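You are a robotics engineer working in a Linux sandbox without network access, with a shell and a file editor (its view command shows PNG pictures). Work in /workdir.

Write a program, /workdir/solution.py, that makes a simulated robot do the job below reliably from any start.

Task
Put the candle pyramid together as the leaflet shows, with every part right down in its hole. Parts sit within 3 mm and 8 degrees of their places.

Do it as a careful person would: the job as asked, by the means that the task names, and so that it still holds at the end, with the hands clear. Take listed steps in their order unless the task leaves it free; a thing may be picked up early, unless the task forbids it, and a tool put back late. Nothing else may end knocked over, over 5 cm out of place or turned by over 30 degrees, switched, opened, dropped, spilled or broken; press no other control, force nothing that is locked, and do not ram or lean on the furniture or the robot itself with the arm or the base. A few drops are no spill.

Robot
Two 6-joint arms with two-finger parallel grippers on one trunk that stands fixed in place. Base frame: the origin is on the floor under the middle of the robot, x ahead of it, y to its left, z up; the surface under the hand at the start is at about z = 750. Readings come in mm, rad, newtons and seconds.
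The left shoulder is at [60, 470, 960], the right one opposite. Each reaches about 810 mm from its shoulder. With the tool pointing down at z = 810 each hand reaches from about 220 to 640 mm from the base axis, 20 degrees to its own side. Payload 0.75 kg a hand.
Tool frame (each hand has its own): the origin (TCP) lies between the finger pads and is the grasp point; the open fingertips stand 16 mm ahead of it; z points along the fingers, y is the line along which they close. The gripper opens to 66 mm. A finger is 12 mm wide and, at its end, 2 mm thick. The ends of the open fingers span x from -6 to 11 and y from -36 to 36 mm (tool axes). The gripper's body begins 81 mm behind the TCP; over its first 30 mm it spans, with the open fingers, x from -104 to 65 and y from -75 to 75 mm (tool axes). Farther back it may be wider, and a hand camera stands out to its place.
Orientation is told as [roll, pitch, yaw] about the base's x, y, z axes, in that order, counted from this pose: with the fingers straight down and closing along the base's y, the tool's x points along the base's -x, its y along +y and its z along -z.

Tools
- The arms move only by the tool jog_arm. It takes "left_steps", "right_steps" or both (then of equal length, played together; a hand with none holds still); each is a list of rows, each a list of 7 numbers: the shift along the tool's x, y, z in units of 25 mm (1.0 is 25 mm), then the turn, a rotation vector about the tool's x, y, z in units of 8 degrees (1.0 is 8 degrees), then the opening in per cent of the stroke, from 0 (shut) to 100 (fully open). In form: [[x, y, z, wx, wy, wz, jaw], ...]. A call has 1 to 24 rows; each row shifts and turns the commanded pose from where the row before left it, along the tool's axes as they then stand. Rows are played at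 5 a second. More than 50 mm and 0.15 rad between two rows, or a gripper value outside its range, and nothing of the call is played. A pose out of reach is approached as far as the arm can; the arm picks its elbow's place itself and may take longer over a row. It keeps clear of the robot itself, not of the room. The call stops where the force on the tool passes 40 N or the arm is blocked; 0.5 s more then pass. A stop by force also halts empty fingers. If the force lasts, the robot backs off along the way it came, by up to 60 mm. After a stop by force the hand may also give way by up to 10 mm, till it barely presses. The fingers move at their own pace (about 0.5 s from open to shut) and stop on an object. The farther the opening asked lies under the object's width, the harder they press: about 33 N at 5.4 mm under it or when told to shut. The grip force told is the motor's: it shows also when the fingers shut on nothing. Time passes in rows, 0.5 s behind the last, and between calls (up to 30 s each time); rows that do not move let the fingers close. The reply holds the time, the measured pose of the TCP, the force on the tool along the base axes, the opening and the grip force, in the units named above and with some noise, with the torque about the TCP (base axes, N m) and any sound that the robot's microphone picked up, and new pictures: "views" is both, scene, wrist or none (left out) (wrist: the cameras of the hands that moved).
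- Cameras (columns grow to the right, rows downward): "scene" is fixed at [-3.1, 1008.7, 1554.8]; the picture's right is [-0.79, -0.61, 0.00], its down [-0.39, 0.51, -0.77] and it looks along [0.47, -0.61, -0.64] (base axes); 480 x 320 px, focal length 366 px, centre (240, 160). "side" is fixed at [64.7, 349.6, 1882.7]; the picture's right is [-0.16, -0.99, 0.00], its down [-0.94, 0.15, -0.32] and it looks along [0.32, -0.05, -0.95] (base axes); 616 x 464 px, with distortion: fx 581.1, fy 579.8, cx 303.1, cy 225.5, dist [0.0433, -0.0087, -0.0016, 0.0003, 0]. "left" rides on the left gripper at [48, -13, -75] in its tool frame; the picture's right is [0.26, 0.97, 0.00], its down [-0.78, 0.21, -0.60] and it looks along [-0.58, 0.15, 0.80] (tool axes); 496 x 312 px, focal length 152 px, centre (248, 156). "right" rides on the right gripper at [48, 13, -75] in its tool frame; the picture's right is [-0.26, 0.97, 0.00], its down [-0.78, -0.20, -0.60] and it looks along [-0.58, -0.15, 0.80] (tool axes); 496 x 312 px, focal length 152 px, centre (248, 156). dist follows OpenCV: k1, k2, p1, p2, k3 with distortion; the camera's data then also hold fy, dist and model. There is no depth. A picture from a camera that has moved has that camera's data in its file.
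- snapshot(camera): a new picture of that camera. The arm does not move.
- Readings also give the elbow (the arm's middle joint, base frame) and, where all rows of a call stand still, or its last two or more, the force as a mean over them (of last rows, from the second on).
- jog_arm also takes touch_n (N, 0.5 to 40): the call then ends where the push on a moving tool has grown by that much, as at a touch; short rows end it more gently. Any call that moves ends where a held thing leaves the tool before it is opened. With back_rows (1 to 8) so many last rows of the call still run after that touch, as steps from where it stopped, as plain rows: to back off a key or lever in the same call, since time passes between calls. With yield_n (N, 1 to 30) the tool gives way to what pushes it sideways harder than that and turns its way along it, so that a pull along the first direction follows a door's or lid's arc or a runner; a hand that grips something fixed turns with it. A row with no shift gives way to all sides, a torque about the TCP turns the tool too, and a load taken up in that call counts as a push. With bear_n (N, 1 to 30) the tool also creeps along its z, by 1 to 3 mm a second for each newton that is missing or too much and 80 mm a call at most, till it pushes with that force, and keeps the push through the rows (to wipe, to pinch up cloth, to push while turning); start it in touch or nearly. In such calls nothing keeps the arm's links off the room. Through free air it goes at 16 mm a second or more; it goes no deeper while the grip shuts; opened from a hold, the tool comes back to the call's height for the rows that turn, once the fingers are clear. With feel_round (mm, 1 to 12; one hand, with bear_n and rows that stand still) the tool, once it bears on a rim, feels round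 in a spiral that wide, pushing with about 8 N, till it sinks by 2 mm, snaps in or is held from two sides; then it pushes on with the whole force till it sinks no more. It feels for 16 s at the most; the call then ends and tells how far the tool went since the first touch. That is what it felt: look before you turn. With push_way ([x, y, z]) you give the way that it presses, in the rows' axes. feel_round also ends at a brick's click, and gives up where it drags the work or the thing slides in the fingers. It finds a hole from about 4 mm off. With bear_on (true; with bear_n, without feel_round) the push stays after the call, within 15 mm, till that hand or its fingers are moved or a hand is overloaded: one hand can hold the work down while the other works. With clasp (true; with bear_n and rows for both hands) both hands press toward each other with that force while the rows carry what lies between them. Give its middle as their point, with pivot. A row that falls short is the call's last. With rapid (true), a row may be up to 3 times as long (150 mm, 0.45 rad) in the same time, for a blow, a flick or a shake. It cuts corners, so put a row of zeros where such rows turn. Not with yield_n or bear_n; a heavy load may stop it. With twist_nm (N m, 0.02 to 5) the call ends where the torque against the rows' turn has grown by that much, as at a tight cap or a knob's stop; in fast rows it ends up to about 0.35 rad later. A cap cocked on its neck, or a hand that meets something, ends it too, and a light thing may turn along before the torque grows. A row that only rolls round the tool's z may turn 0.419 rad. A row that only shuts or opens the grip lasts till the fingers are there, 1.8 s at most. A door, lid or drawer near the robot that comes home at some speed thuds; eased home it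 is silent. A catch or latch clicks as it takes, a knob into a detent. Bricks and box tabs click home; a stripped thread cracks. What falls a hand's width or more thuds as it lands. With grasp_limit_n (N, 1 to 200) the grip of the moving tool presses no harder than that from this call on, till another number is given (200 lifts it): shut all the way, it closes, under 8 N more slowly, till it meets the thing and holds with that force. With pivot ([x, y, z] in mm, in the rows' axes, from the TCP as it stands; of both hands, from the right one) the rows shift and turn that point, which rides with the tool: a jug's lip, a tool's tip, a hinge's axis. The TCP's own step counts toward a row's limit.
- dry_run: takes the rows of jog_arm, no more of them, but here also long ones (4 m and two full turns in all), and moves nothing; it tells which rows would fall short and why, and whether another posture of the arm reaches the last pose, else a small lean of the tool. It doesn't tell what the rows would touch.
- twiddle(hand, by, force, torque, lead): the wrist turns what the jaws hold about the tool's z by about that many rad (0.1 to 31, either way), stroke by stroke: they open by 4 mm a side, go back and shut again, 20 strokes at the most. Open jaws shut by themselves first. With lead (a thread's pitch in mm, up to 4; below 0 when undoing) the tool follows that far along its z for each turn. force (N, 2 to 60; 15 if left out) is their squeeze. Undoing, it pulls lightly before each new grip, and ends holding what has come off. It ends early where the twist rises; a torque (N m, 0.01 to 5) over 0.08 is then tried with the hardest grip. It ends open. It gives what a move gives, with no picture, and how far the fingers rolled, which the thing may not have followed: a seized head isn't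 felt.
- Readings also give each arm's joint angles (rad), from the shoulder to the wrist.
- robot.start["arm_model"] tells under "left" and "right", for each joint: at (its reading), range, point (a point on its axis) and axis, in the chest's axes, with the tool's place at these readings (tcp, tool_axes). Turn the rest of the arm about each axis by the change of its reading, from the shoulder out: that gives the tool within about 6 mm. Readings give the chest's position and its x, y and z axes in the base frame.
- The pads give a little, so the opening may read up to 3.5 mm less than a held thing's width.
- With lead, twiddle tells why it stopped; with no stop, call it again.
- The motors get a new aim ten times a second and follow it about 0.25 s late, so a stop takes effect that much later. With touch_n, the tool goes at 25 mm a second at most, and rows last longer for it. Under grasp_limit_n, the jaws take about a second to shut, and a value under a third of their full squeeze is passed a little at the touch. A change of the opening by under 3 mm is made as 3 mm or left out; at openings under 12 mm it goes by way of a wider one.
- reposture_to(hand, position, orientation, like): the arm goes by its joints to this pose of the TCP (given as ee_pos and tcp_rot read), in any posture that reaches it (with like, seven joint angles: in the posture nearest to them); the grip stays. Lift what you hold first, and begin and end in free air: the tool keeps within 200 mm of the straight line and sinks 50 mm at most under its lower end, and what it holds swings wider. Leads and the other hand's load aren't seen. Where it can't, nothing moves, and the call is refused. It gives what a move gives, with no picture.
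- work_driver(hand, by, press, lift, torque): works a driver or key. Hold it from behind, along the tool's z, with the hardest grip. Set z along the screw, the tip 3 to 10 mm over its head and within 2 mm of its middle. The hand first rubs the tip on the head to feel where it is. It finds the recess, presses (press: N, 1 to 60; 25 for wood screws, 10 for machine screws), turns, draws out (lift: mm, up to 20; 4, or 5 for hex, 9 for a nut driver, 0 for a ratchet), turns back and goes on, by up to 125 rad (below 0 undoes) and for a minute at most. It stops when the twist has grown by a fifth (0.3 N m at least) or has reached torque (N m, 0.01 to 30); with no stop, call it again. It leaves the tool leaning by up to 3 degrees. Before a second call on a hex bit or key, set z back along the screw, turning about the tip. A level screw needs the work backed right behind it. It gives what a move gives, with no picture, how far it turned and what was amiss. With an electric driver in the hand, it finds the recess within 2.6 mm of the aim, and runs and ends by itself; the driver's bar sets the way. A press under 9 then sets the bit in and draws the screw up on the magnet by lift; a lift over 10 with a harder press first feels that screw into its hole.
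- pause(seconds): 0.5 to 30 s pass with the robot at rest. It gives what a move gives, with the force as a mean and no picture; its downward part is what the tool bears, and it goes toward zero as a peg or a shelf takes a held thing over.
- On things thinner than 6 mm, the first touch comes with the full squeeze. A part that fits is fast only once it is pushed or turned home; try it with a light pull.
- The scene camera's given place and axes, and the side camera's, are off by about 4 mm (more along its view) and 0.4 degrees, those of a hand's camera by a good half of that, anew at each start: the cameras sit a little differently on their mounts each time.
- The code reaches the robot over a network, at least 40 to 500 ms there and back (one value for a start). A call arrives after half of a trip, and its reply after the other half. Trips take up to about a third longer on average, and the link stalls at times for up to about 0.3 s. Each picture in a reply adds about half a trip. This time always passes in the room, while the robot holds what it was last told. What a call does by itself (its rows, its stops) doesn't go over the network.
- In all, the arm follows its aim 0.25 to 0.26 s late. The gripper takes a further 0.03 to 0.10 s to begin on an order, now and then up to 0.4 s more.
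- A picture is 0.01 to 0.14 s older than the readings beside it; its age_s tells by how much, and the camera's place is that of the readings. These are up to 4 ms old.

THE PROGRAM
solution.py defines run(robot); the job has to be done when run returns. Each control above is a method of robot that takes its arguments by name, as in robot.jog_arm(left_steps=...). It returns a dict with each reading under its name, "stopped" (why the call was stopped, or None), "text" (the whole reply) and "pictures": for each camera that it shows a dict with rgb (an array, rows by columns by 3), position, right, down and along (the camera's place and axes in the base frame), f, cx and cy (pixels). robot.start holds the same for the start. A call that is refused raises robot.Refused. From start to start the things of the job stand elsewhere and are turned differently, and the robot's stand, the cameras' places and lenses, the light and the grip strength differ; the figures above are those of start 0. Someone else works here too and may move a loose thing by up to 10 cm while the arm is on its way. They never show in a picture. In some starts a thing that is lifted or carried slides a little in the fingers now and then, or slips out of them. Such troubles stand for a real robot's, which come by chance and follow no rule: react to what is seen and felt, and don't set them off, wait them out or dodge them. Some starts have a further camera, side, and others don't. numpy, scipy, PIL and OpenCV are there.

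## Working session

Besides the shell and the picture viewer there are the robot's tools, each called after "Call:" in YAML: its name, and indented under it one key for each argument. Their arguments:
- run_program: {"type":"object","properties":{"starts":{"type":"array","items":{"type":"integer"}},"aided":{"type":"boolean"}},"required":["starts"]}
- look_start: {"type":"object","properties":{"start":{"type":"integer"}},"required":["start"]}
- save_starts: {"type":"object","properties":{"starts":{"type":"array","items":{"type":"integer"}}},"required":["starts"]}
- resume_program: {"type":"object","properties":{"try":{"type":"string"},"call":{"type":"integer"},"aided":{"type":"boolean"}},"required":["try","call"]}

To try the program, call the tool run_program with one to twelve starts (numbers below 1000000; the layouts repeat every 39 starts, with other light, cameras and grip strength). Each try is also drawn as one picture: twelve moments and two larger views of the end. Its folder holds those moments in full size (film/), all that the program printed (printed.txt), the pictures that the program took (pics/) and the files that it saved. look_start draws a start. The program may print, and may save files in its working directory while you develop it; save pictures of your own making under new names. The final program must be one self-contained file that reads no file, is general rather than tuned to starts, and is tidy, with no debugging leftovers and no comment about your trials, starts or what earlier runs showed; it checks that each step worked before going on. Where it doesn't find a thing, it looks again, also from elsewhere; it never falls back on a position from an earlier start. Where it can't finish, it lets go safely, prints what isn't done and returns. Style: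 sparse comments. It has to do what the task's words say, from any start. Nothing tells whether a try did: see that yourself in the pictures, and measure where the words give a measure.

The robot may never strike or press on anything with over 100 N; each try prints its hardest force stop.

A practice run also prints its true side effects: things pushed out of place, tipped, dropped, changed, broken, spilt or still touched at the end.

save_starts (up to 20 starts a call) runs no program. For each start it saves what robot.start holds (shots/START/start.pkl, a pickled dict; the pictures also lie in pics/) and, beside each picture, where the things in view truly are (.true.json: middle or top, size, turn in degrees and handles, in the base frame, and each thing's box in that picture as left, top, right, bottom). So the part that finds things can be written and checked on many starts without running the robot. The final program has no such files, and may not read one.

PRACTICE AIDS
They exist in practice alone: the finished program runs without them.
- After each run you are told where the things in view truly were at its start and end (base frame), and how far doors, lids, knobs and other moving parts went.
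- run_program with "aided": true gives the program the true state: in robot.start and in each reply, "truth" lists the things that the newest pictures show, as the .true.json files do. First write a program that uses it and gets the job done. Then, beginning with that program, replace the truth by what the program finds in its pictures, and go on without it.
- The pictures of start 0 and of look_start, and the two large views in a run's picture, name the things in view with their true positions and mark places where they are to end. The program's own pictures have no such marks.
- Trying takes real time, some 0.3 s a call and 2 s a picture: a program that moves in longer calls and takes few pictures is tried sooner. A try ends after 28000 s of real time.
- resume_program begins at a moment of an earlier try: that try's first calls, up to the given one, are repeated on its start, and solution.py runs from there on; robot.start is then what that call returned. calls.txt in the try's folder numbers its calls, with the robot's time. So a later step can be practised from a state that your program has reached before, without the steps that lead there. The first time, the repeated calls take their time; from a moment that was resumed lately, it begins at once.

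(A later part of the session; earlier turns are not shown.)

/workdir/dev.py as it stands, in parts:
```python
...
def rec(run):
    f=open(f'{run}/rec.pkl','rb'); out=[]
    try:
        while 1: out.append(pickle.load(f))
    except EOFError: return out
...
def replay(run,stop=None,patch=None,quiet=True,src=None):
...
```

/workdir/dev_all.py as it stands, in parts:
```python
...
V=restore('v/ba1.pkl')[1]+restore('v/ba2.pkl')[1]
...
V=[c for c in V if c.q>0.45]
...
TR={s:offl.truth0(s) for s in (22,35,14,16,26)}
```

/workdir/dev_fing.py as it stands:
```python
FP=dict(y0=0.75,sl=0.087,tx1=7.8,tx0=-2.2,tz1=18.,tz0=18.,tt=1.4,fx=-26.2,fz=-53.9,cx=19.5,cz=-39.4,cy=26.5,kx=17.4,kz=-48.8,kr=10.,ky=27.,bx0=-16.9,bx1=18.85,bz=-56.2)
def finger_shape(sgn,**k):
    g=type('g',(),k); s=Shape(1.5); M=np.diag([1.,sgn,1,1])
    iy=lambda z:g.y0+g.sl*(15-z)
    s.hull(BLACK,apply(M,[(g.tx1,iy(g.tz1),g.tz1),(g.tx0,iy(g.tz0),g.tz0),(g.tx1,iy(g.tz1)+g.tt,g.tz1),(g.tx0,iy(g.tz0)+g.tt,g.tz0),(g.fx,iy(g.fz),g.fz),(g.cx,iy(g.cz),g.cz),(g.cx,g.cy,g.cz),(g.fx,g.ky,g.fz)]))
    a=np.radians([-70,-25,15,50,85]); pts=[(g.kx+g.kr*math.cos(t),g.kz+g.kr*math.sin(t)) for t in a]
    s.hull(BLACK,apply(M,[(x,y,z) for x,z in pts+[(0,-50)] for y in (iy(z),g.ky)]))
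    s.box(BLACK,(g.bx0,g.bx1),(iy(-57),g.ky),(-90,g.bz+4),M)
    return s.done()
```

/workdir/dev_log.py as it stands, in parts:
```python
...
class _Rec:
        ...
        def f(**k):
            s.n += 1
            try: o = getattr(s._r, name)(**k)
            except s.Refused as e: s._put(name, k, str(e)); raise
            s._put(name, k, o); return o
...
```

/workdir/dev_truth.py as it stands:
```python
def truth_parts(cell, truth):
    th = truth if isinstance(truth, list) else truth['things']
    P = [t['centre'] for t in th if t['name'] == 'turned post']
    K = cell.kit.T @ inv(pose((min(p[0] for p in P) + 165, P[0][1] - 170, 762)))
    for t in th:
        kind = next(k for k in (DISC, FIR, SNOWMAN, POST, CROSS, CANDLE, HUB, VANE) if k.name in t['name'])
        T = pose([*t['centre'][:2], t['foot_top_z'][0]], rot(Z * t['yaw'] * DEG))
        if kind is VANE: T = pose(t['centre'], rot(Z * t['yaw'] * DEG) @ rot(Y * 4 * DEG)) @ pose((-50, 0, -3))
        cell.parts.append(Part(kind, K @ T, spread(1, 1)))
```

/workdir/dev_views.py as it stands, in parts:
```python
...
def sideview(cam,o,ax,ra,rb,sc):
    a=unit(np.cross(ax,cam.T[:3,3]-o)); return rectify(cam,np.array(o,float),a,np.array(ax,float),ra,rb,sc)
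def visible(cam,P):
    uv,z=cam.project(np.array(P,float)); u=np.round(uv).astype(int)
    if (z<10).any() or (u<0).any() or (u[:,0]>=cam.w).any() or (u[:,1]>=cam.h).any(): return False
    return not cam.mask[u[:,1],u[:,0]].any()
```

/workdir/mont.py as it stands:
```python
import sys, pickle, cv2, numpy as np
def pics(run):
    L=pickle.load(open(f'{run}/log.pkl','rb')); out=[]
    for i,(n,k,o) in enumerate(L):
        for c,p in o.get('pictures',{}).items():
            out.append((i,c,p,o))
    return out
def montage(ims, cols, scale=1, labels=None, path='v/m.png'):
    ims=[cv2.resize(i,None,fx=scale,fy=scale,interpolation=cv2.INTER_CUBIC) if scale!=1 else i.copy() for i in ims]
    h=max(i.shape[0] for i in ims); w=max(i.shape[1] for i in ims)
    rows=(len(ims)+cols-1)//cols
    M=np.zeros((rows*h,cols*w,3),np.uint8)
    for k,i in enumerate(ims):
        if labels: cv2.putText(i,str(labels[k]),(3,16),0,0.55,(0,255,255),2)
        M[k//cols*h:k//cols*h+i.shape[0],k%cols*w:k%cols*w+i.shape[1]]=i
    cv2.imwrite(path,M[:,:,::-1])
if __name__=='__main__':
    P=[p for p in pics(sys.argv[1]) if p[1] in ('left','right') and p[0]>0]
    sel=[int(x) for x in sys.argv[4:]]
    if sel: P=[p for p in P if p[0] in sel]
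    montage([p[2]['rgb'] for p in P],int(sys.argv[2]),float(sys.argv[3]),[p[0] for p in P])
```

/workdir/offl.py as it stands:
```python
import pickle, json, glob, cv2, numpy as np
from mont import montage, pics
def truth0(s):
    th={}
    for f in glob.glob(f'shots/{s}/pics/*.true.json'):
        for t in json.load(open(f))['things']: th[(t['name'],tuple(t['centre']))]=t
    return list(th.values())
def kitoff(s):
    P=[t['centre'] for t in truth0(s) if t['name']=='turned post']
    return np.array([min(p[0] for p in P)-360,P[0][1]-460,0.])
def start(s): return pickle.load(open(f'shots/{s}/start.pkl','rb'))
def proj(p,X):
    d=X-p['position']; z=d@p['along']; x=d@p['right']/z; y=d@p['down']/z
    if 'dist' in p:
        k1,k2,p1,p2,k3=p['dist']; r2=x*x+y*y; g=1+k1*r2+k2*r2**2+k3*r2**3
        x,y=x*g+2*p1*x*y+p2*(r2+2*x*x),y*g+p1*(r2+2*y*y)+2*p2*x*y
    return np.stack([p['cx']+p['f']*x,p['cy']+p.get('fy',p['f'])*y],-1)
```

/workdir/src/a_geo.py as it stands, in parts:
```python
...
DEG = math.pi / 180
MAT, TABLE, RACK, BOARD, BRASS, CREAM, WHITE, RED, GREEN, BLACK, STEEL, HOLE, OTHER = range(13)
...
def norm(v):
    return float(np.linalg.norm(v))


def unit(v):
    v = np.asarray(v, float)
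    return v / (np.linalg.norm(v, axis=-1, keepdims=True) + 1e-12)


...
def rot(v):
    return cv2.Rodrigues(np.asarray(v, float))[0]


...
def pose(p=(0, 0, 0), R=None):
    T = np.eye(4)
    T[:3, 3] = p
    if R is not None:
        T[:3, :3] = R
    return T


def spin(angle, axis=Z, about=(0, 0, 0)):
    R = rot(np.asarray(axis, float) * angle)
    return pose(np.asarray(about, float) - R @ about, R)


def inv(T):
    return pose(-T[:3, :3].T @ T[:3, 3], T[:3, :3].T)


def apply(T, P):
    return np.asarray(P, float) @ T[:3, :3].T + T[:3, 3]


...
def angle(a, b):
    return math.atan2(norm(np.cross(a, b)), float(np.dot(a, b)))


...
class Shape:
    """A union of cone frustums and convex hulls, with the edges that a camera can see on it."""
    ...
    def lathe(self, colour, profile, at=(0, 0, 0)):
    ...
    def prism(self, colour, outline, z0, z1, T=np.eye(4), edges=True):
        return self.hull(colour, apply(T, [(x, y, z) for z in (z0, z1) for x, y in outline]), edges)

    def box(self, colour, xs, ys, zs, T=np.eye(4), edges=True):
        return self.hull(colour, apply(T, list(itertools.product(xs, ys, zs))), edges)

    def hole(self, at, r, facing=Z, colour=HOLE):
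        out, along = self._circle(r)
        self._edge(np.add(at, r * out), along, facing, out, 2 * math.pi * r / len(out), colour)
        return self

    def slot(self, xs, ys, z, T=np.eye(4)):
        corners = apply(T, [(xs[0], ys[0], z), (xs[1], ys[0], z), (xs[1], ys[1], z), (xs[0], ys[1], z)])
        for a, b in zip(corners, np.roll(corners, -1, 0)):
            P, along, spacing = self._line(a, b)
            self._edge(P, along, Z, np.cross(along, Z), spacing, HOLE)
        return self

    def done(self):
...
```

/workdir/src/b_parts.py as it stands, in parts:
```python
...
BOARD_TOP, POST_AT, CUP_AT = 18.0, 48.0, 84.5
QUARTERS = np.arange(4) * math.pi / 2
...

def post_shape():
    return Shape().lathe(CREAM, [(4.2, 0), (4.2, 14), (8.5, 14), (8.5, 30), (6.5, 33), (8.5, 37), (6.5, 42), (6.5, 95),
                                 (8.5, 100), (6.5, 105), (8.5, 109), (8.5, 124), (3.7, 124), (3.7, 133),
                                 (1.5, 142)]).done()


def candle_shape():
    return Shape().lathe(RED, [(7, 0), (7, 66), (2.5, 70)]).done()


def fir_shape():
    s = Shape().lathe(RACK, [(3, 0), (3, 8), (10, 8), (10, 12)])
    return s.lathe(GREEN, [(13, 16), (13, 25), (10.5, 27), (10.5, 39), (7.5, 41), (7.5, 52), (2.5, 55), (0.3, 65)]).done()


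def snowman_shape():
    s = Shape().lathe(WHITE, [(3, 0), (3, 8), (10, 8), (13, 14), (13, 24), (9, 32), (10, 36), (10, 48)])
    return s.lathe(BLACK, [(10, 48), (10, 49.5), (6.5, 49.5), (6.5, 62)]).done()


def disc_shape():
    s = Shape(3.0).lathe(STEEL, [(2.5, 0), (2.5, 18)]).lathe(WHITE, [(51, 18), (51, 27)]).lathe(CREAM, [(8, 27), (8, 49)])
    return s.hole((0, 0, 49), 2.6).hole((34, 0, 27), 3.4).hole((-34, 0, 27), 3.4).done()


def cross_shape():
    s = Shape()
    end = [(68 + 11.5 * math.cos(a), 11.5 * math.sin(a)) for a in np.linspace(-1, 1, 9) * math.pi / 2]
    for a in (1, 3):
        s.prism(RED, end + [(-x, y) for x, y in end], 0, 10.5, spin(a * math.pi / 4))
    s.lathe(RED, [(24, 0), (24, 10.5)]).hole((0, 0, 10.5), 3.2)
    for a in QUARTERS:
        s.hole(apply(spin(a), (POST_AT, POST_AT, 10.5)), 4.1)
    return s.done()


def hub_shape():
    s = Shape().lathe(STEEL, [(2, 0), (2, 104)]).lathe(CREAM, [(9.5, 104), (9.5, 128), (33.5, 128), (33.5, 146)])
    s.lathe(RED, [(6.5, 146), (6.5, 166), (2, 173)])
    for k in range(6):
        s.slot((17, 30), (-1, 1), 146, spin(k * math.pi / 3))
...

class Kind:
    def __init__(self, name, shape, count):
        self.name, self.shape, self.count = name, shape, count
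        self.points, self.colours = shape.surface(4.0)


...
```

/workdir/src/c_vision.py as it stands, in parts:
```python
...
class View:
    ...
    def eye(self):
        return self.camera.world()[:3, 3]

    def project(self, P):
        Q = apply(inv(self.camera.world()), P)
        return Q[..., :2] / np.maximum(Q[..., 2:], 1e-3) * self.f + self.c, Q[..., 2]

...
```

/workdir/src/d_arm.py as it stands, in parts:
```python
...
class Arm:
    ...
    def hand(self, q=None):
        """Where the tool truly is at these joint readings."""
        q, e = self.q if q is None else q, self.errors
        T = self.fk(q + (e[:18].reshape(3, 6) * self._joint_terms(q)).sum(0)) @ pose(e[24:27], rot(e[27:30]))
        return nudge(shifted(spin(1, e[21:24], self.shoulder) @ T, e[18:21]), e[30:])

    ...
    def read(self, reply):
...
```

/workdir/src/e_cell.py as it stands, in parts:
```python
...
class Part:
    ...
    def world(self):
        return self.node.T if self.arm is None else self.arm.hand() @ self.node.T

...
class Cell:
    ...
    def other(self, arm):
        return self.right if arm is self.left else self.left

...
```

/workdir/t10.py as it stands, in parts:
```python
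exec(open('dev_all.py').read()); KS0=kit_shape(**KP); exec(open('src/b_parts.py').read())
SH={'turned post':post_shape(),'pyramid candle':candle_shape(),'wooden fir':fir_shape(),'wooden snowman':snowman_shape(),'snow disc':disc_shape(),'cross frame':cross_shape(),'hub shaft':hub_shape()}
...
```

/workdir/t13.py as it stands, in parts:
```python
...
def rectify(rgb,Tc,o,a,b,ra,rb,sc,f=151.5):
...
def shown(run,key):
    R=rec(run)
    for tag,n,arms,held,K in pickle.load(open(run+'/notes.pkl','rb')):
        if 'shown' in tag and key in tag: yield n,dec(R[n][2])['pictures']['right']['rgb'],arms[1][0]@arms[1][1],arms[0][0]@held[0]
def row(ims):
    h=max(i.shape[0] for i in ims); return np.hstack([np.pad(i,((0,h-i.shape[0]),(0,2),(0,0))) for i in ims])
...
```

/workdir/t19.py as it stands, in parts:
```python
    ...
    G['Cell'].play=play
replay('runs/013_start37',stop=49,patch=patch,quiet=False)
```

View /workdir/v/m.png

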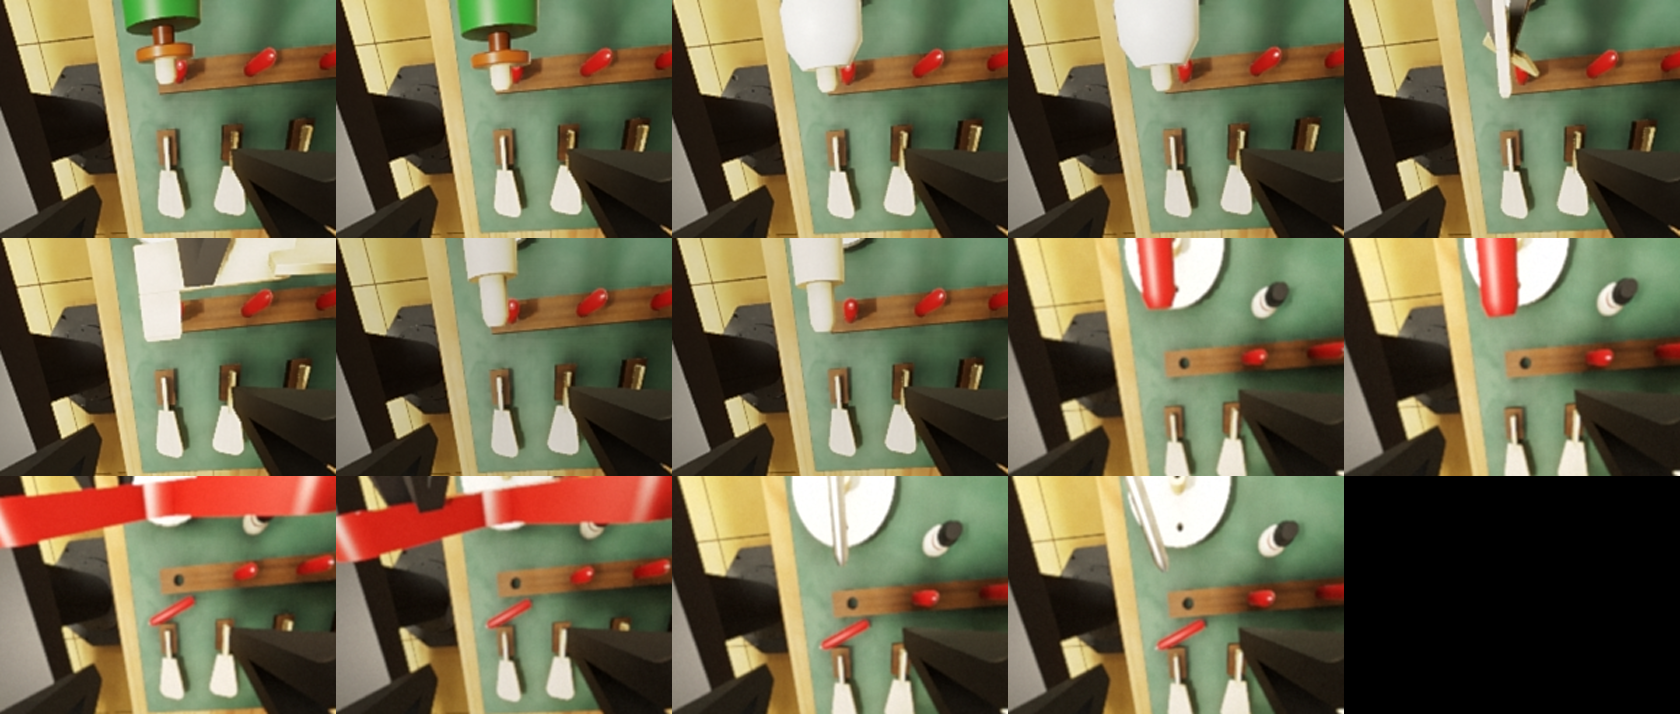

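```bash
cd /workdir && cat > t20.py <<'E'
exec(open('t13.py').read().split("if __name__")[0])
ims=[]
for run,key,ks,w in (('22','fir',(1,),15),('22','snowman',(1,),15),('22','vane',(0,),10),('22','vane',(1,),16),('22','post',(1,),12),('37','candle',(1,),11),('37','hub',(0,),10)):
    S=list(shown(f'runs/013_start{run}',key))
    for k in ks:
        n,rgb,Tc,T=S[k]
        v=Tc[:3,3]-apply(T,(0,0,10)); print(key,n,round(norm(v)),round(90-angle(v,T[:3,2])/DEG), unit(v)@T[:3,:3])
        ims.append(rectify(rgb,Tc,T[:3,3],unit(np.cross(T[:3,2],v)),T[:3,2],(-w,w),(-20,18) if key=='vane' else (-8,30),9))
cv2.imwrite('v/m.png',row(ims)[...,::-1])
E
python3 t20.py
```

```text
fir 35 98 -8 [ 0.03 -0.99 -0.13]
snowman 77 96 -8 [ 0.99  0.06 -0.14]
vane 124 101 -14 [-0.97 -0.06 -0.24]
vane 128 98 -13 [ 0.08 -0.97 -0.22]
post 164 100 -8 [-0.99 -0.05 -0.13]
candle 41 97 -8 [-0.05  0.99 -0.14]
hub 186 99 -7 [ 0.05 -0.99 -0.12]
```

View /workdir/v/m.png

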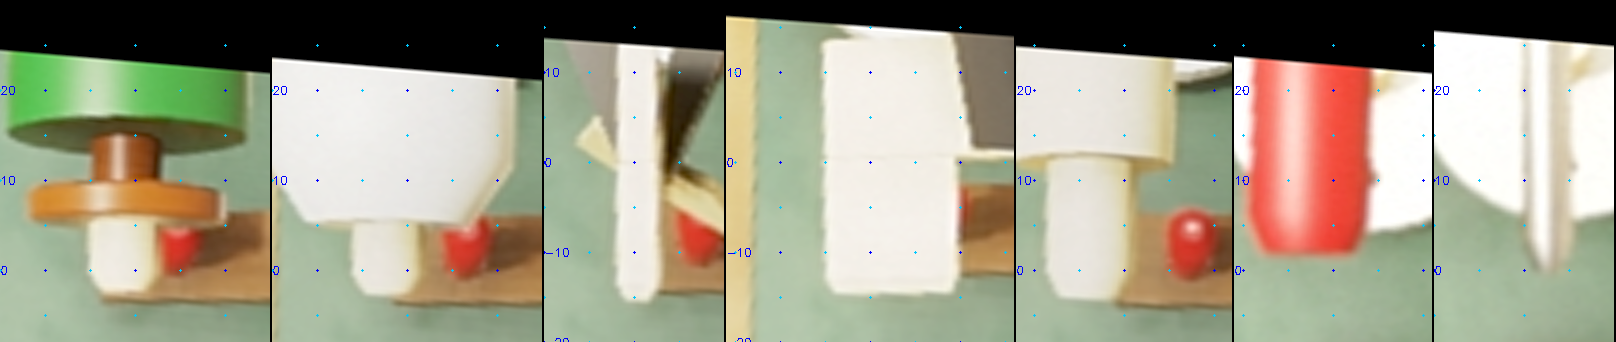

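```bash
cd /workdir && cat dev_all.py dev_views.py | cut -c1-220; wc -l dev_ba.py; cat dev_ba.py | cut -c1-200
```

```text
exec(open('/workdir/dev_views.py').read())
np.set_printoptions(suppress=True,linewidth=200,precision=2)
V=restore('v/ba1.pkl')[1]+restore('v/ba2.pkl')[1]
for c in V: c.q=((np.abs(c.r)<.7)&(c.wt>0)).mean()
V=[c for c in V if c.q>0.45]
def near(name,k=0,starts=None,pts=lambda t:[t['centre']]):
    out=[]
    for c in V:
        if starts and c.start not in starts: continue
        for t in TR[c.start]:
            if name in t['name'] and visible(c,pts(t)): out.append((norm(c.T[:3,3]-t['centre']),c,t))
    return sorted(out,key=lambda x:x[0])
TR={s:offl.truth0(s) for s in (22,35,14,16,26)}
exec(open('/workdir/dev_ba.py').read()); exec(open('/workdir/dev_fing.py').read()); exec(open('/workdir/dev_kit.py').read())
import offl
FING=[finger_shape(s,**FP) for s in (1,-1)]
def fingers(w): return [(FING[0],pose((0,w/2,0))),(FING[1],pose((0,-w/2,0)))]
def fscore(cam,S,pr,d,g): return np.where((d.sum(2)>0)&(np.roll(pr.max(2),2,1)[:,:-2]<90),g,0)
def calib(run,h):
    V=[]
    for i,c,p,o in pics(run):
        if c==h and o[h+'_gripper_width']>3:
            cam=Cam(p); cam.base=nominal(h); cam.g=0; cam.wd=o[h+'_gripper_width']; V.append(cam)
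    V=V[:14]; g=np.zeros((1,6)); b=lambda pp,cam,c:(fingers(cam.wd),[0,1])
    ba({},[],b,V,g,[(16,10),(14,8),(12,6),(10,4),(6,2)],fscore,gprior=(1.5,1.5,1.5,.0003,.0003,.0003),verbose=False)
    for c in V: c.keep=lambda cam,S:((S['W'][:,2]>-48)&(S['W'][:,0]<0))|(S['W'][:,2]>-30)
    ba({},[],b,V,g,[(4,1.5),(3,.7),(2,.4),(2,.4)],fscore,gprior=(1.5,1.5,1.5,.001,.001,.001),verbose=False)
    return nudge(nominal(h),g[0])
def fmask(cam,mount,w):
    T=cam.T; cam.T=mount; v,u=np.mgrid[0:cam.h:2,0:cam.w:2]
    d=cast(fingers(w),mount[:3,3],cam.rays(np.c_[u.ravel(),v.ravel()]+0.5))[0]; cam.T=T
    m=cv2.resize(np.isfinite(d).reshape(u.shape).astype(np.uint8),(cam.w,cam.h),interpolation=0)
    m[300:]=1
    return cv2.dilate(m,np.ones((7,7),np.uint8))>0
def keep(cam,S):
    u=np.round(S['uv']).astype(int); m=~cam.mask[u[:,1],u[:,0]]
    if getattr(cam,'matonly',False): m&=(S['cin']==MAT)!=(S['cout']==MAT)
    return m
def load(run):
    s=int(run.split('start')[1].split('_')[0])%39; V=[]
    for h in ('left','right'):
        M=calib(run,h)
        for i,c,p,o in pics(run):
            if c==h and p['along'][2]<-0.25:
                cam=Cam(p); cam.mount=M; cam.hand=h; cam.i=i; cam.o=o; cam.run=run; cam.start=s
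                cam.base=cam.T0@inv(nominal(h))@M; cam.kit=pose(offl.kitoff(s)+(525,290,762))
                cam.wd=o[h+'_gripper_width']; cam.mask=fmask(cam,M,cam.wd); V.append(cam)
    return V
def kscore(cam,S,pr,d,g):
    gr=(pr[...,1]-pr[...,0])/(pr[...,1]+pr[...,0]+10); m=np.clip(gr*12,-0.5,1)
    m=cv2.blur(m,(5,1)); dm=np.roll(m,-3,1)-np.roll(m,3,1); dm=dm[:,1:-1]
    sg=(S['cout']==MAT)*1.-(S['cin']==MAT)
    hole=(S['cin']==HOLE)[:,None]
    return np.where(sg[:,None]!=0,np.sqrt(np.maximum(dm*sg[:,None]-0.2,0)*g*60),np.where(hole&(d.sum(2)<0),0,g))
def restore(path):
    KP_,D,groups=pickle.load(open(path,'rb')); V=[]
    for d in D:
        c=Cam.__new__(Cam); c.__dict__.update(d); V.append(c)
    return KP_,V,groups
def rectify(cam,o,a,b,ra,rb,sc):
    """plane through o, a to the right, b up"""
    us=np.arange(ra[0],ra[1],1/sc); vs=np.arange(rb[1],rb[0],-1/sc)
    W=o+us[None,:,None]*a+vs[:,None,None]*b; uv=cam.project(W.reshape(-1,3))[0].reshape(len(vs),len(us),2).astype(np.float32)
    im=cv2.remap(cam.rgb,uv[...,0],uv[...,1],cv2.INTER_CUBIC)
    im=(255*(im/255.)**0.75).astype(np.uint8)
    for v in range(int(np.ceil(rb[0]/5))*5,int(rb[1]),5):
        r=int((rb[1]-v)*sc)
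        if v%10==0: cv2.putText(im,str(v),(0,r+4),0,0.38,(0,0,255),1)
        for u in range(int(np.ceil(ra[0]/5))*5,int(ra[1]),5): cv2.circle(im,(int((u-ra[0])*sc),r),1,(0,0,255) if u%10==0 and v%10==0 else (0,200,255),-1) if u%10==0 or v%10==0 else None
    cv2.line(im,(int(-ra[0]*sc),0),(int(-ra[0]*sc),10),(255,0,255),1)
    return im
def sideview(cam,o,ax,ra,rb,sc):
    a=unit(np.cross(ax,cam.T[:3,3]-o)); return rectify(cam,np.array(o,float),a,np.array(ax,float),ra,rb,sc)
def visible(cam,P):
    uv,z=cam.project(np.array(P,float)); u=np.round(uv).astype(int)
    if (z<10).any() or (u<0).any() or (u[:,0]>=cam.w).any() or (u[:,1]>=cam.h).any(): return False
    return not cam.mask[u[:,1],u[:,0]].any()
64 dev_ba.py
exec(open('/workdir/dev_cam.py').read()); exec(open('/workdir/explib.py').read())
import scipy.sparse as sp, scipy.sparse.linalg as spl
def profiles(img,S,L,step=0.5):
    s=np.arange(-L,L+1e-6,step)
    uv=(S['uv'][:,None]+S['n'][:,None]*s[None,:,None]).astype(np.float32)
    return s,cv2.remap(img,uv[...,0],uv[...,1],cv2.INTER_CUBIC,borderMode=cv2.BORDER_REPLICATE)
def find(cam,S,L,score=None):
    s,pr=profiles(cam.img,S,L+2)
    d=pr[:,2:]-pr[:,:-2]; s=s[1:-1]
    g=np.linalg.norm(d,axis=2)
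    q=g if score is None else score(cam,S,pr,d,g)
    pk=(g[:,1:-1]>=g[:,:-2])&(g[:,1:-1]>g[:,2:])
    v=np.where(pk,q[:,1:-1]*np.exp(-0.5*(s[1:-1]/L*1.2)**2),-1); k=v.argmax(1)+1; r=np.arange(len(k))
    a,b,c=g[r,k-1],g[r,k],g[r,k+1]
    return s[k]+0.25*(a-c)/np.minimum(a-2*b+c,-1e-6), v.max(1)
def ba(params,free,build,views,groups,sched,score=None,prior=None,thr=8,gprior=(5,5,5,.06,.06,.06),verbose=True):
    """build(params,view)->(bodies,which); views: list of cams with .g group index and .base pose; cam.T=nudge(base, groups[g])"""
    p0=dict(params)
    for L,sig in sched:
        rows=[];rhs=[];nG=len(groups);nP=len(free)
        H=np.zeros((nP+6*nG,)*2); b=np.zeros(nP+6*nG); allr=[]
        cache={}
        def bl(k,cam):
            pp=dict(params)
            if k is not None: pp[k]=pp[k]+0.01
            return build(pp,cam,cache.setdefault(k,{}))
        for cam in views:
            cam.T=nudge(cam.base,groups[cam.g])
            bodies,which=bl(None,cam); S=samples(cam,bodies,which)
            if S is None: continue
            if hasattr(cam,'keep'): m=cam.keep(cam,S); S={k:v[m] for k,v in S.items()}
            if len(S['b'])<3: continue
            r,q=find(cam,S,L,score); w=(q>thr)/(1+(r/sig)**2)**2*np.minimum(q/(3*thr),1)/0.25
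            cam.S,cam.r,cam.wt=S,r,w; allr.append(r[q>thr])
            J=np.zeros((len(r),nP+6))
            for j,k in enumerate(free):
                b2,_=bl(k,cam); W=S['W'].copy()
                for n in which:
                    m=S['b']==n
                    if m.any() and (b2[n][0] is not bodies[n][0] or not np.array_equal(b2[n][1],bodies[n][1])):
                        P=b2[n][0].outline(apply(inv(b2[n][1]),cam.T[:3,3]))[0]
                        if len(P)==len(bodies[n][0].edges)+len(bodies[n][0].flanks): W[m]=apply(b2[n][1],P[S['idx'][m]])
                dd=dot(cam.project(W)[0]-S['uv'],S['n'])/0.01; dd[np.linalg.norm(W-S['W'],axis=1)>0.2]=0; J[:,j]=dd
            for j in range(6):
                e=np.zeros(6); e[j]=1e-3 if j<3 else 1e-5
                J[:,nP+j]=dot(cam.project(S['W'],nudge(cam.T,e))[0]-S['uv'],S['n'])/e[j]
            ii=np.r_[np.arange(nP),nP+6*cam.g+np.arange(6)].astype(int)
            H[np.ix_(ii,ii)]+=J.T@(J*w[:,None]); b[ii]+=J.T@(w*r)
        for j,k in enumerate(free):
            s=(prior or {}).get(k,3.); H[j,j]+=1/s**2; b[j]+=(p0[k]-params[k])/s**2
        ww=np.tile(1/np.array(gprior)**2,nG); H[nP:,nP:]+=np.diag(ww); b[nP:]-=ww*groups.ravel()
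        x=np.linalg.solve(H+np.diag(np.r_[np.ones(nP)*1.,np.zeros(6*nG)]),b)
        for j,k in enumerate(free): params[k]+=x[j]
        groups+=x[nP:].reshape(-1,6)
        a=np.concatenate(allr)
        if verbose: print(L,sig,'n',len(a),'med|r|',np.round(np.median(np.abs(a)),3),'<.7:',np.round((np.abs(a)<.7).mean(),2),'mean',np.round(a[np.abs(a)<1].mean(),3))
    for cam in views: cam.T=nudge(cam.base,groups[cam.g])
    return np.sqrt(np.diag(np.linalg.inv(H)))[:nP]
def tcp_of(o,h): return pose(o[h+'_ee_pos'],rpy2R(o[h+'_tcp_rot']))
def nominal(h):
    s=1 if h=='left' else -1
    U,_,V=np.linalg.svd(np.array([[.256*s,-.7757,-.5768],[.9667,.2054*s,.1529*s],[0,-.5967,.8024]]))
    return pose((47.8,-12.65*s,-74.6),U@V)
MIRROR=np.diag([1.,-1,1,1])
```

```bash
cd /workdir && cat > t21.py <<'E'
exec(open('dev_all.py').read())
def best(f,k=1,minel=35):
    out=[]
    for c in V:
        for p in f(c):
            v=c.T[:3,3]-p; el=np.degrees(np.arcsin(v[2]/norm(v)))
            if el>minel and visible(c,[p+(12,0,0),p-(12,0,0),p+(0,12,0),p-(0,12,0)]):
                z=c.project(np.array([p]))[1][0]; out.append((z/np.sqrt(np.sin(np.radians(el))),len(out),c,p,el))
    return sorted(out)[:k]
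ims=[]
def T(c,name): return [t for t in TR[c.start] if name in t['name'] and t.get('tilt',0)<2]
def put(name,f,r,k=1,sc=9,**o):
    for z,_,c,p,el in best(f,k,**o):
        print(name,round(z),round(el),c.start); ims.append(rectify(c,np.array(p,float),X,Y,(-r,r),(-r,r),sc))
put('posthole',lambda c:[apply(c.kit,(a,b,18)) for a in (48,-48) for b in (48,-48)],13,2)
put('bearing',lambda c:[apply(c.kit,(0,0,23.4))],13,2)
put('cup',lambda c:[apply(c.kit@spin(a),(84.5,0,31)) for a in QUARTERS],13,2)
put('boss',lambda c:[np.r_[t['centre'][:2],t['foot_top_z'][1]] for t in T(c,'disc')],13,2)
put('dhole',lambda c:[np.r_[t['centre'][:2],t['foot_top_z'][1]-22]+rot(Z*t['yaw']*DEG)@(s*34,0,0) for t in T(c,'disc') for s in (1,-1)],13,1)
put('xhole',lambda c:[np.r_[t['centre'][:2],t['foot_top_z'][1]]+rot(Z*t['yaw']*DEG+Z*a)@(48,48,0) for t in T(c,'cross') for a in QUARTERS],13,2)
put('xmid',lambda c:[np.r_[t['centre'][:2],t['foot_top_z'][1]] for t in T(c,'cross')],13,1)
M=np.vstack([np.hstack(ims[:6]),np.hstack(ims[6:12])]); cv2.imwrite('v/m.png',M[...,::-1])
E
python3 t21.py
```

```text
posthole 113 66 22
posthole 122 48 22
bearing 157 54 22
bearing 199 51 35Traceback (most recent call last):
  File "/workdir/t21.py", line 17, in <module>
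    put('cup',lambda c:[apply(c.kit@spin(a),(84.5,0,31)) for a in QUARTERS],13,2)
    ~~~^^^^^^^^^^^^^^^^^^^^^^^^^^^^^^^^^^^^^^^^^^^^^^^^^^^^^^^^^^^^^^^^^^^^^^^^^^
  File "/workdir/t21.py", line 13, in put
    for z,_,c,p,el in best(f,k,**o):
                      ~~~~^^^^^^^^^
  File "/workdir/t21.py", line 5, in best
    for p in f(c):
             ~^^^
  File "/workdir/t21.py", line 17, in <lambda>
    put('cup',lambda c:[apply(c.kit@spin(a),(84.5,0,31)) for a in QUARTERS],13,2)
                                                                  ^^^^^^^^
NameError: name 'QUARTERS' is not defined
```

```bash
cd /workdir && sed -i 's/^ims=\[\]/ims=[]; QUARTERS=np.arange(4)*np.pi\/2; DEG=np.pi\/180; X,Y,Z=np.eye(3); spin=lambda a:pose((0,0,0),rot(Z*a))/' t21.py && python3 t21.py | tr '\n' ';'
```

```text
posthole 113 66 22;posthole 122 48 22;bearing 157 54 22;bearing 199 51 35;cup 85 52 22;cup 148 87 22;boss 130 87 22;boss 139 61 22;dhole 127 55 22;xhole 119 84 22;xhole 161 60 22;xmid 163 66 22;
```

View /workdir/v/m.png

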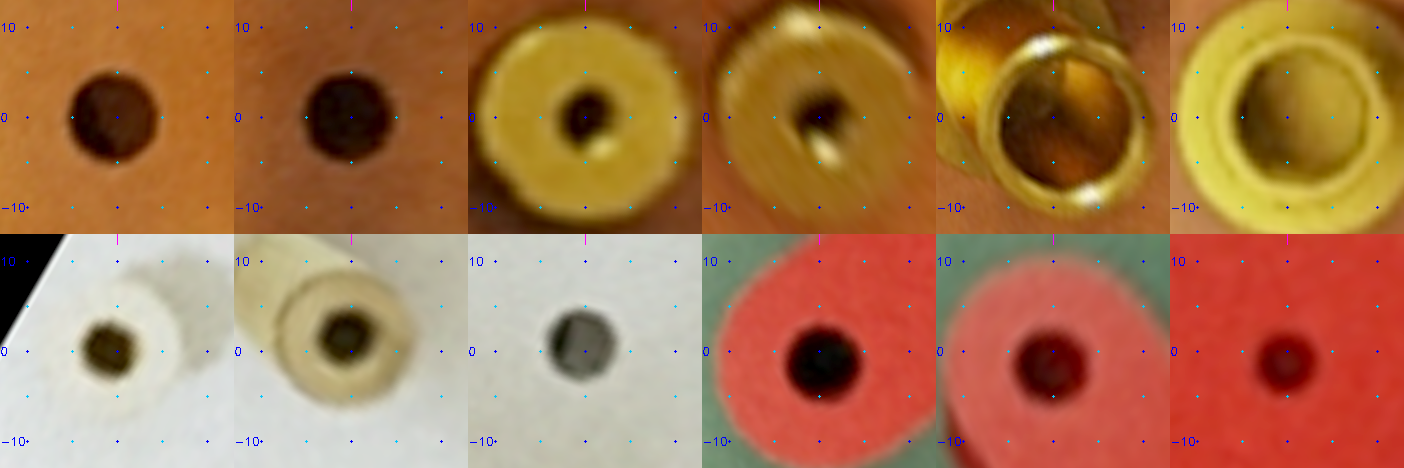

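```bash
cd /workdir && cat > t22.py <<'E'
exec(open('dev_all.py').read())
DEG=np.pi/180; X,Y,Z=np.eye(3)
def side(name,h,ra,rb,sc,k=0,maxel=32,mode='up'):
    out=[]
    for c in V:
        for t in TR[c.start]:
            if name in t['name'] and t.get('tilt',0)<1.5:
                o=np.r_[t['centre'][:2],t['foot_top_z'][0]]; v=c.T[:3,3]-(o+Z*h); el=np.degrees(np.arcsin(v[2]/norm(v)))
                if abs(el)<maxel and visible(c,[o+Z*max(rb[0],0),o+Z*(rb[1]-4),o+Z*h]): out.append((c.project(np.array([o+Z*h]))[1][0]*(1+abs(el)/40),len(out),c,o,el))
    z,_,c,o,el=sorted(out)[k]; print(name,round(z),round(el),round(o[2]-762,1)); return sideview(c,o,Z,ra,rb,sc)
ims=[side('post',110,(-13,13),(75,147),8),side('post',110,(-13,13),(75,147),8,1),side('post',35,(-13,13),(0,72),8),side('fir',35,(-16,16),(0,72),8),side('snowman',35,(-16,16),(0,72),8),side('candle',50,(-11,11),(10,82),8),side('hub',140,(-13,38),(105,177),8,maxel=45)]
h=max(i.shape[0] for i in ims); cv2.imwrite('v/m.png',np.hstack([np.pad(i,((0,h-i.shape[0]),(0,2),(0,0))) for i in ims])[...,::-1])
E
python3 t22.py | tr '\n' ';'
```

```text
post 174 3 5.0;post 188 19 5.0;post 170 20 5.0;fir 268 24 0.0;snowman 602 21 0.0;candle 339 20 0.0;hub 275 -1 -1.0;
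```

View /workdir/v/m.png

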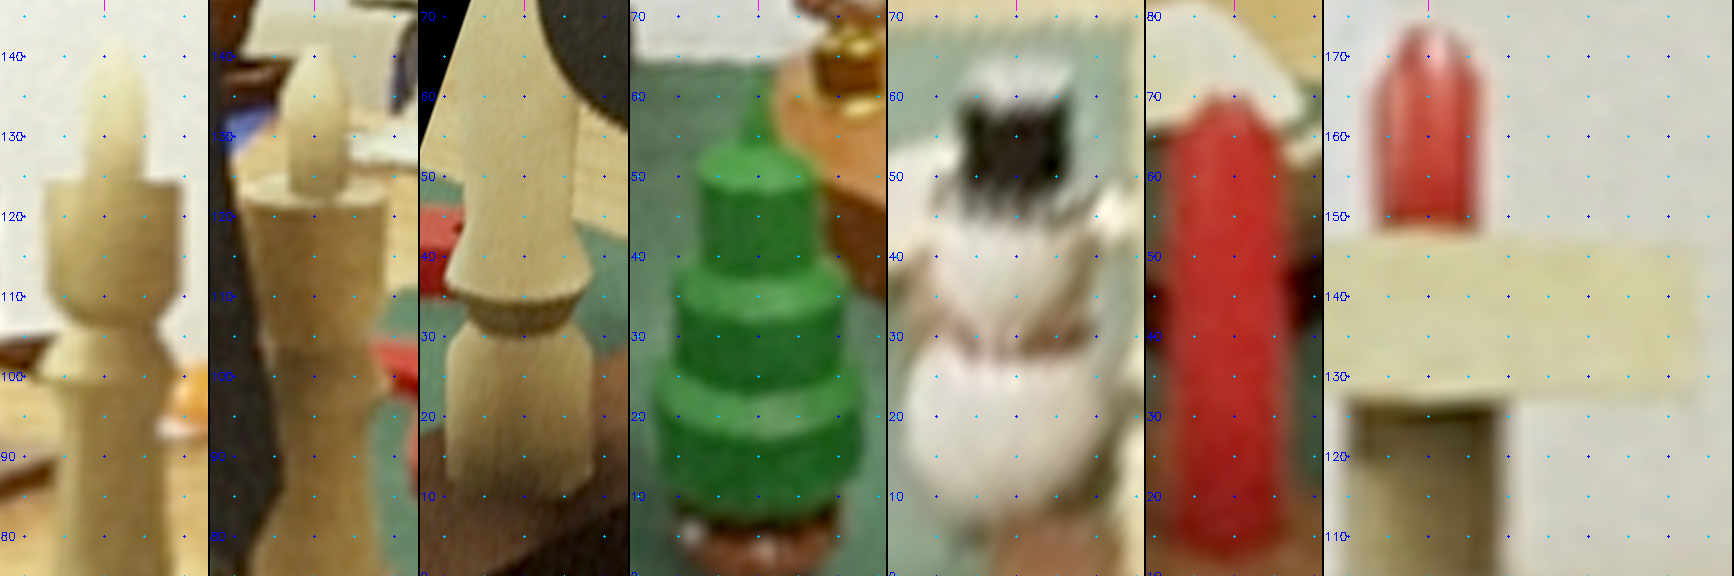

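```bash
cd /workdir && python3 - <<'E'
s=open('src/b_parts.py').read()
a=s.index('def post_shape'); b=s.index('class Kind')
new='''def post_shape():
    return Shape().lathe(CREAM, [
        (4, 0), (5, 3), (5, 15), (9.2, 15), (9.2, 28.0), (6.8, 32.0), (9.0, 37.0), (7.0, 43.0), (6.3, 96.0),
        (8.3, 100.0), (6.7, 105.0), (8.5, 110.0), (8.5, 124.0), (3.9, 124.0), (3.9, 134.0), (1.5, 142.5)]).done()


def candle_shape():
    return Shape().lathe(RED, [(5.2, 0), (7.0, 4.0), (7.0, 66.0), (2.5, 70.5)]).done()


def fir_shape():
    s = Shape().lathe(CREAM, [(3, 0), (4, 2), (4, 8)]).lathe(BOARD, [(11.0, 8), (11.0, 11.7), (3.8, 11.7), (3.8, 17.0)])
    return s.lathe(GREEN, [(13.2, 17.0), (13.2, 25.0), (10.6, 27.0), (10.6, 38.0), (7.6, 40.0), (7.6, 52.0), (2.3, 54.0),
                           (0.5, 65)]).done()


def snowman_shape():
    s = Shape().lathe(WHITE, [(3, 0), (4, 2), (4, 8), (9.5, 8), (13.3, 14.5), (13.3, 24.0), (8.5, 31.5), (10.2, 35.0),
                              (10.2, 43.0), (7.0, 48.5)])
    return s.lathe(BLACK, [(10.0, 48.5), (10.0, 50.5), (6.7, 50.5), (6.7, 63.0)]).done()


def disc_shape():
    s = Shape(3.0).lathe(STEEL, [(1, 0), (2.5, 5), (2.5, 18.0)]).lathe(WHITE, [(51.0, 18.0), (51.0, 27.0)])
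    s.lathe(CREAM, [(8.0, 27.0), (8.0, 49)]).hole((0, 0, 49), 3.0)
    return s.hole((34.0, 0, 27.0), 4.0).hole((-34.0, 0, 27.0), 4.0).done()


def cross_shape():
    s = Shape()
    end = [(68.0 + 11.5 * math.cos(a), 11.5 * math.sin(a)) for a in np.linspace(-1, 1, 9) * math.pi / 2]
    for a in (1, 3):
        s.prism(RED, end + [(-x, y) for x, y in end], 0, 10.5, spin(a * math.pi / 4))
    s.lathe(RED, [(24.0, 0), (24.0, 10.5)]).hole((0, 0, 10.5), 3.2)
    for a in QUARTERS:
        s.hole(apply(spin(a), (POST_AT, POST_AT, 10.5)), 4.1)
    return s.done()


def hub_shape():
    s = Shape().lathe(STEEL, [(1, 0), (2.6, 5), (2.6, 104.0)])
    s.lathe(CREAM, [(9.4, 104.0), (9.4, 127.0), (33.5, 127.0), (33.5, 147.0)])
    s.lathe(RED, [(6.5, 147.0), (6.5, 167.0), (2.0, 173)])
    for k in range(6):
        s.slot((15.0, 30.5), (-2.4, 2.4), 147.0, spin(k * math.pi / 3))
    return s.done()


def vane_shape():
    s = Shape().box(CREAM, (-7.5, 38.0), (-2.3, 2.3), (0, 12.8)).box(CREAM, (-7.5, 7.5), (-2.3, 2.3), (-15, 0))
    blade = [(36.0, -11.0), (86.0, -20.0), (95.0, -16.0), (106.0, 15.0), (102.0, 21.0), (38.1, 11.1)]
    return s.prism(CREAM, blade, -1.0, 1.0, pose((0, 0, 8.0), rot(X * 30.0 * DEG))).done()


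'''
open('src/b_parts.py','w').write(s[:a]+new+s[b:])
E
cat > t23.py <<'E'
# dump old localised views in a neutral form
exec(open('dev_all.py').read())
out=[dict(rgb=c.rgb,T=inv(c.kit)@c.T,mount=c.mount,w=c.wd,group=('old',c.start),hand=c.hand,run=c.run) for c in V]
pickle.dump((out,{s:(TR[s],offl.kitoff(s)) for s in TR}),open('v/old.pkl','wb')); print(len(out),V[0].f,V[0].rgb.dtype)
E
python3 t23.py; cat > t24.py <<'E'
exec(open('dev.py').read())
out=[]
for run in ('010_start22','011_start22','013_start22','013_start37'):
    def patch(G):
        l0=G['Cell'].look
        def look(c,*arms):
            vs=l0(c,*arms); K=inv(c.kit.T)
            for a,v in zip(arms,vs):
                out.append(dict(rgb=v.rgb,T=K@v.camera.world(),mount=a.mount,w=a.width,group=('new',run),hand=a.side,run=run,n=G['ROBOT'].n,sure=v.sure,
                   parts=[(p.kind.name,K@p.world(),p.arm and p.arm.side) for p in c.parts],other=(K@c.other(a).hand(),c.other(a).width),mat=c.mats.get(a.side)))
            return vs
        G['Cell'].look=look
    try: replay('runs/'+run,stop=len(rec('runs/'+run))-1,patch=patch)
    except FileNotFoundError as e: print(e)
    print(run,len(out))
pickle.dump(out,open('v/new.pkl','wb'))
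E
python3 t24.py; python3 -c "
import offl
for t in offl.truth0(14): print(t)" | head -4
```

```text
199 [151.5 151.5] uint8
ended by Trouble('no clear way for the left arm')
010_start22 23
ended by Trouble('no clear way for the left arm')
011_start22 90
013_start22 143
013_start37 196
{'name': 'snow disc', 'centre': [298.0, 120.0, 783.0], 'size': [102.0, 102.0, 49.0], 'yaw': -47.0, 'tilt': 35, 'foot_top_z': [723.0, 843.0]}
{'name': 'wooden fir', 'centre': [389.0, 242.0, 774.0], 'size': [27.0, 26.0, 65.0], 'yaw': 99.0, 'tilt': 101, 'foot_top_z': [749.0, 798.0], 'box': [238, 51, 258, 88]}
{'name': 'wooden snowman', 'centre': [340.0, 453.0, 793.0], 'size': [27.0, 26.0, 63.0], 'yaw': 120.0, 'tilt': 0, 'foot_top_z': [762.0, 825.0], 'box': [355, 84, 387, 103]}
{'name': 'turned post', 'centre': [360.0, 410.0, 838.0], 'size': [17.0, 16.0, 143.0], 'yaw': -90.0, 'tilt': 0, 'foot_top_z': [767.0, 910.0], 'box': [332, 89, 390, 119]}
```

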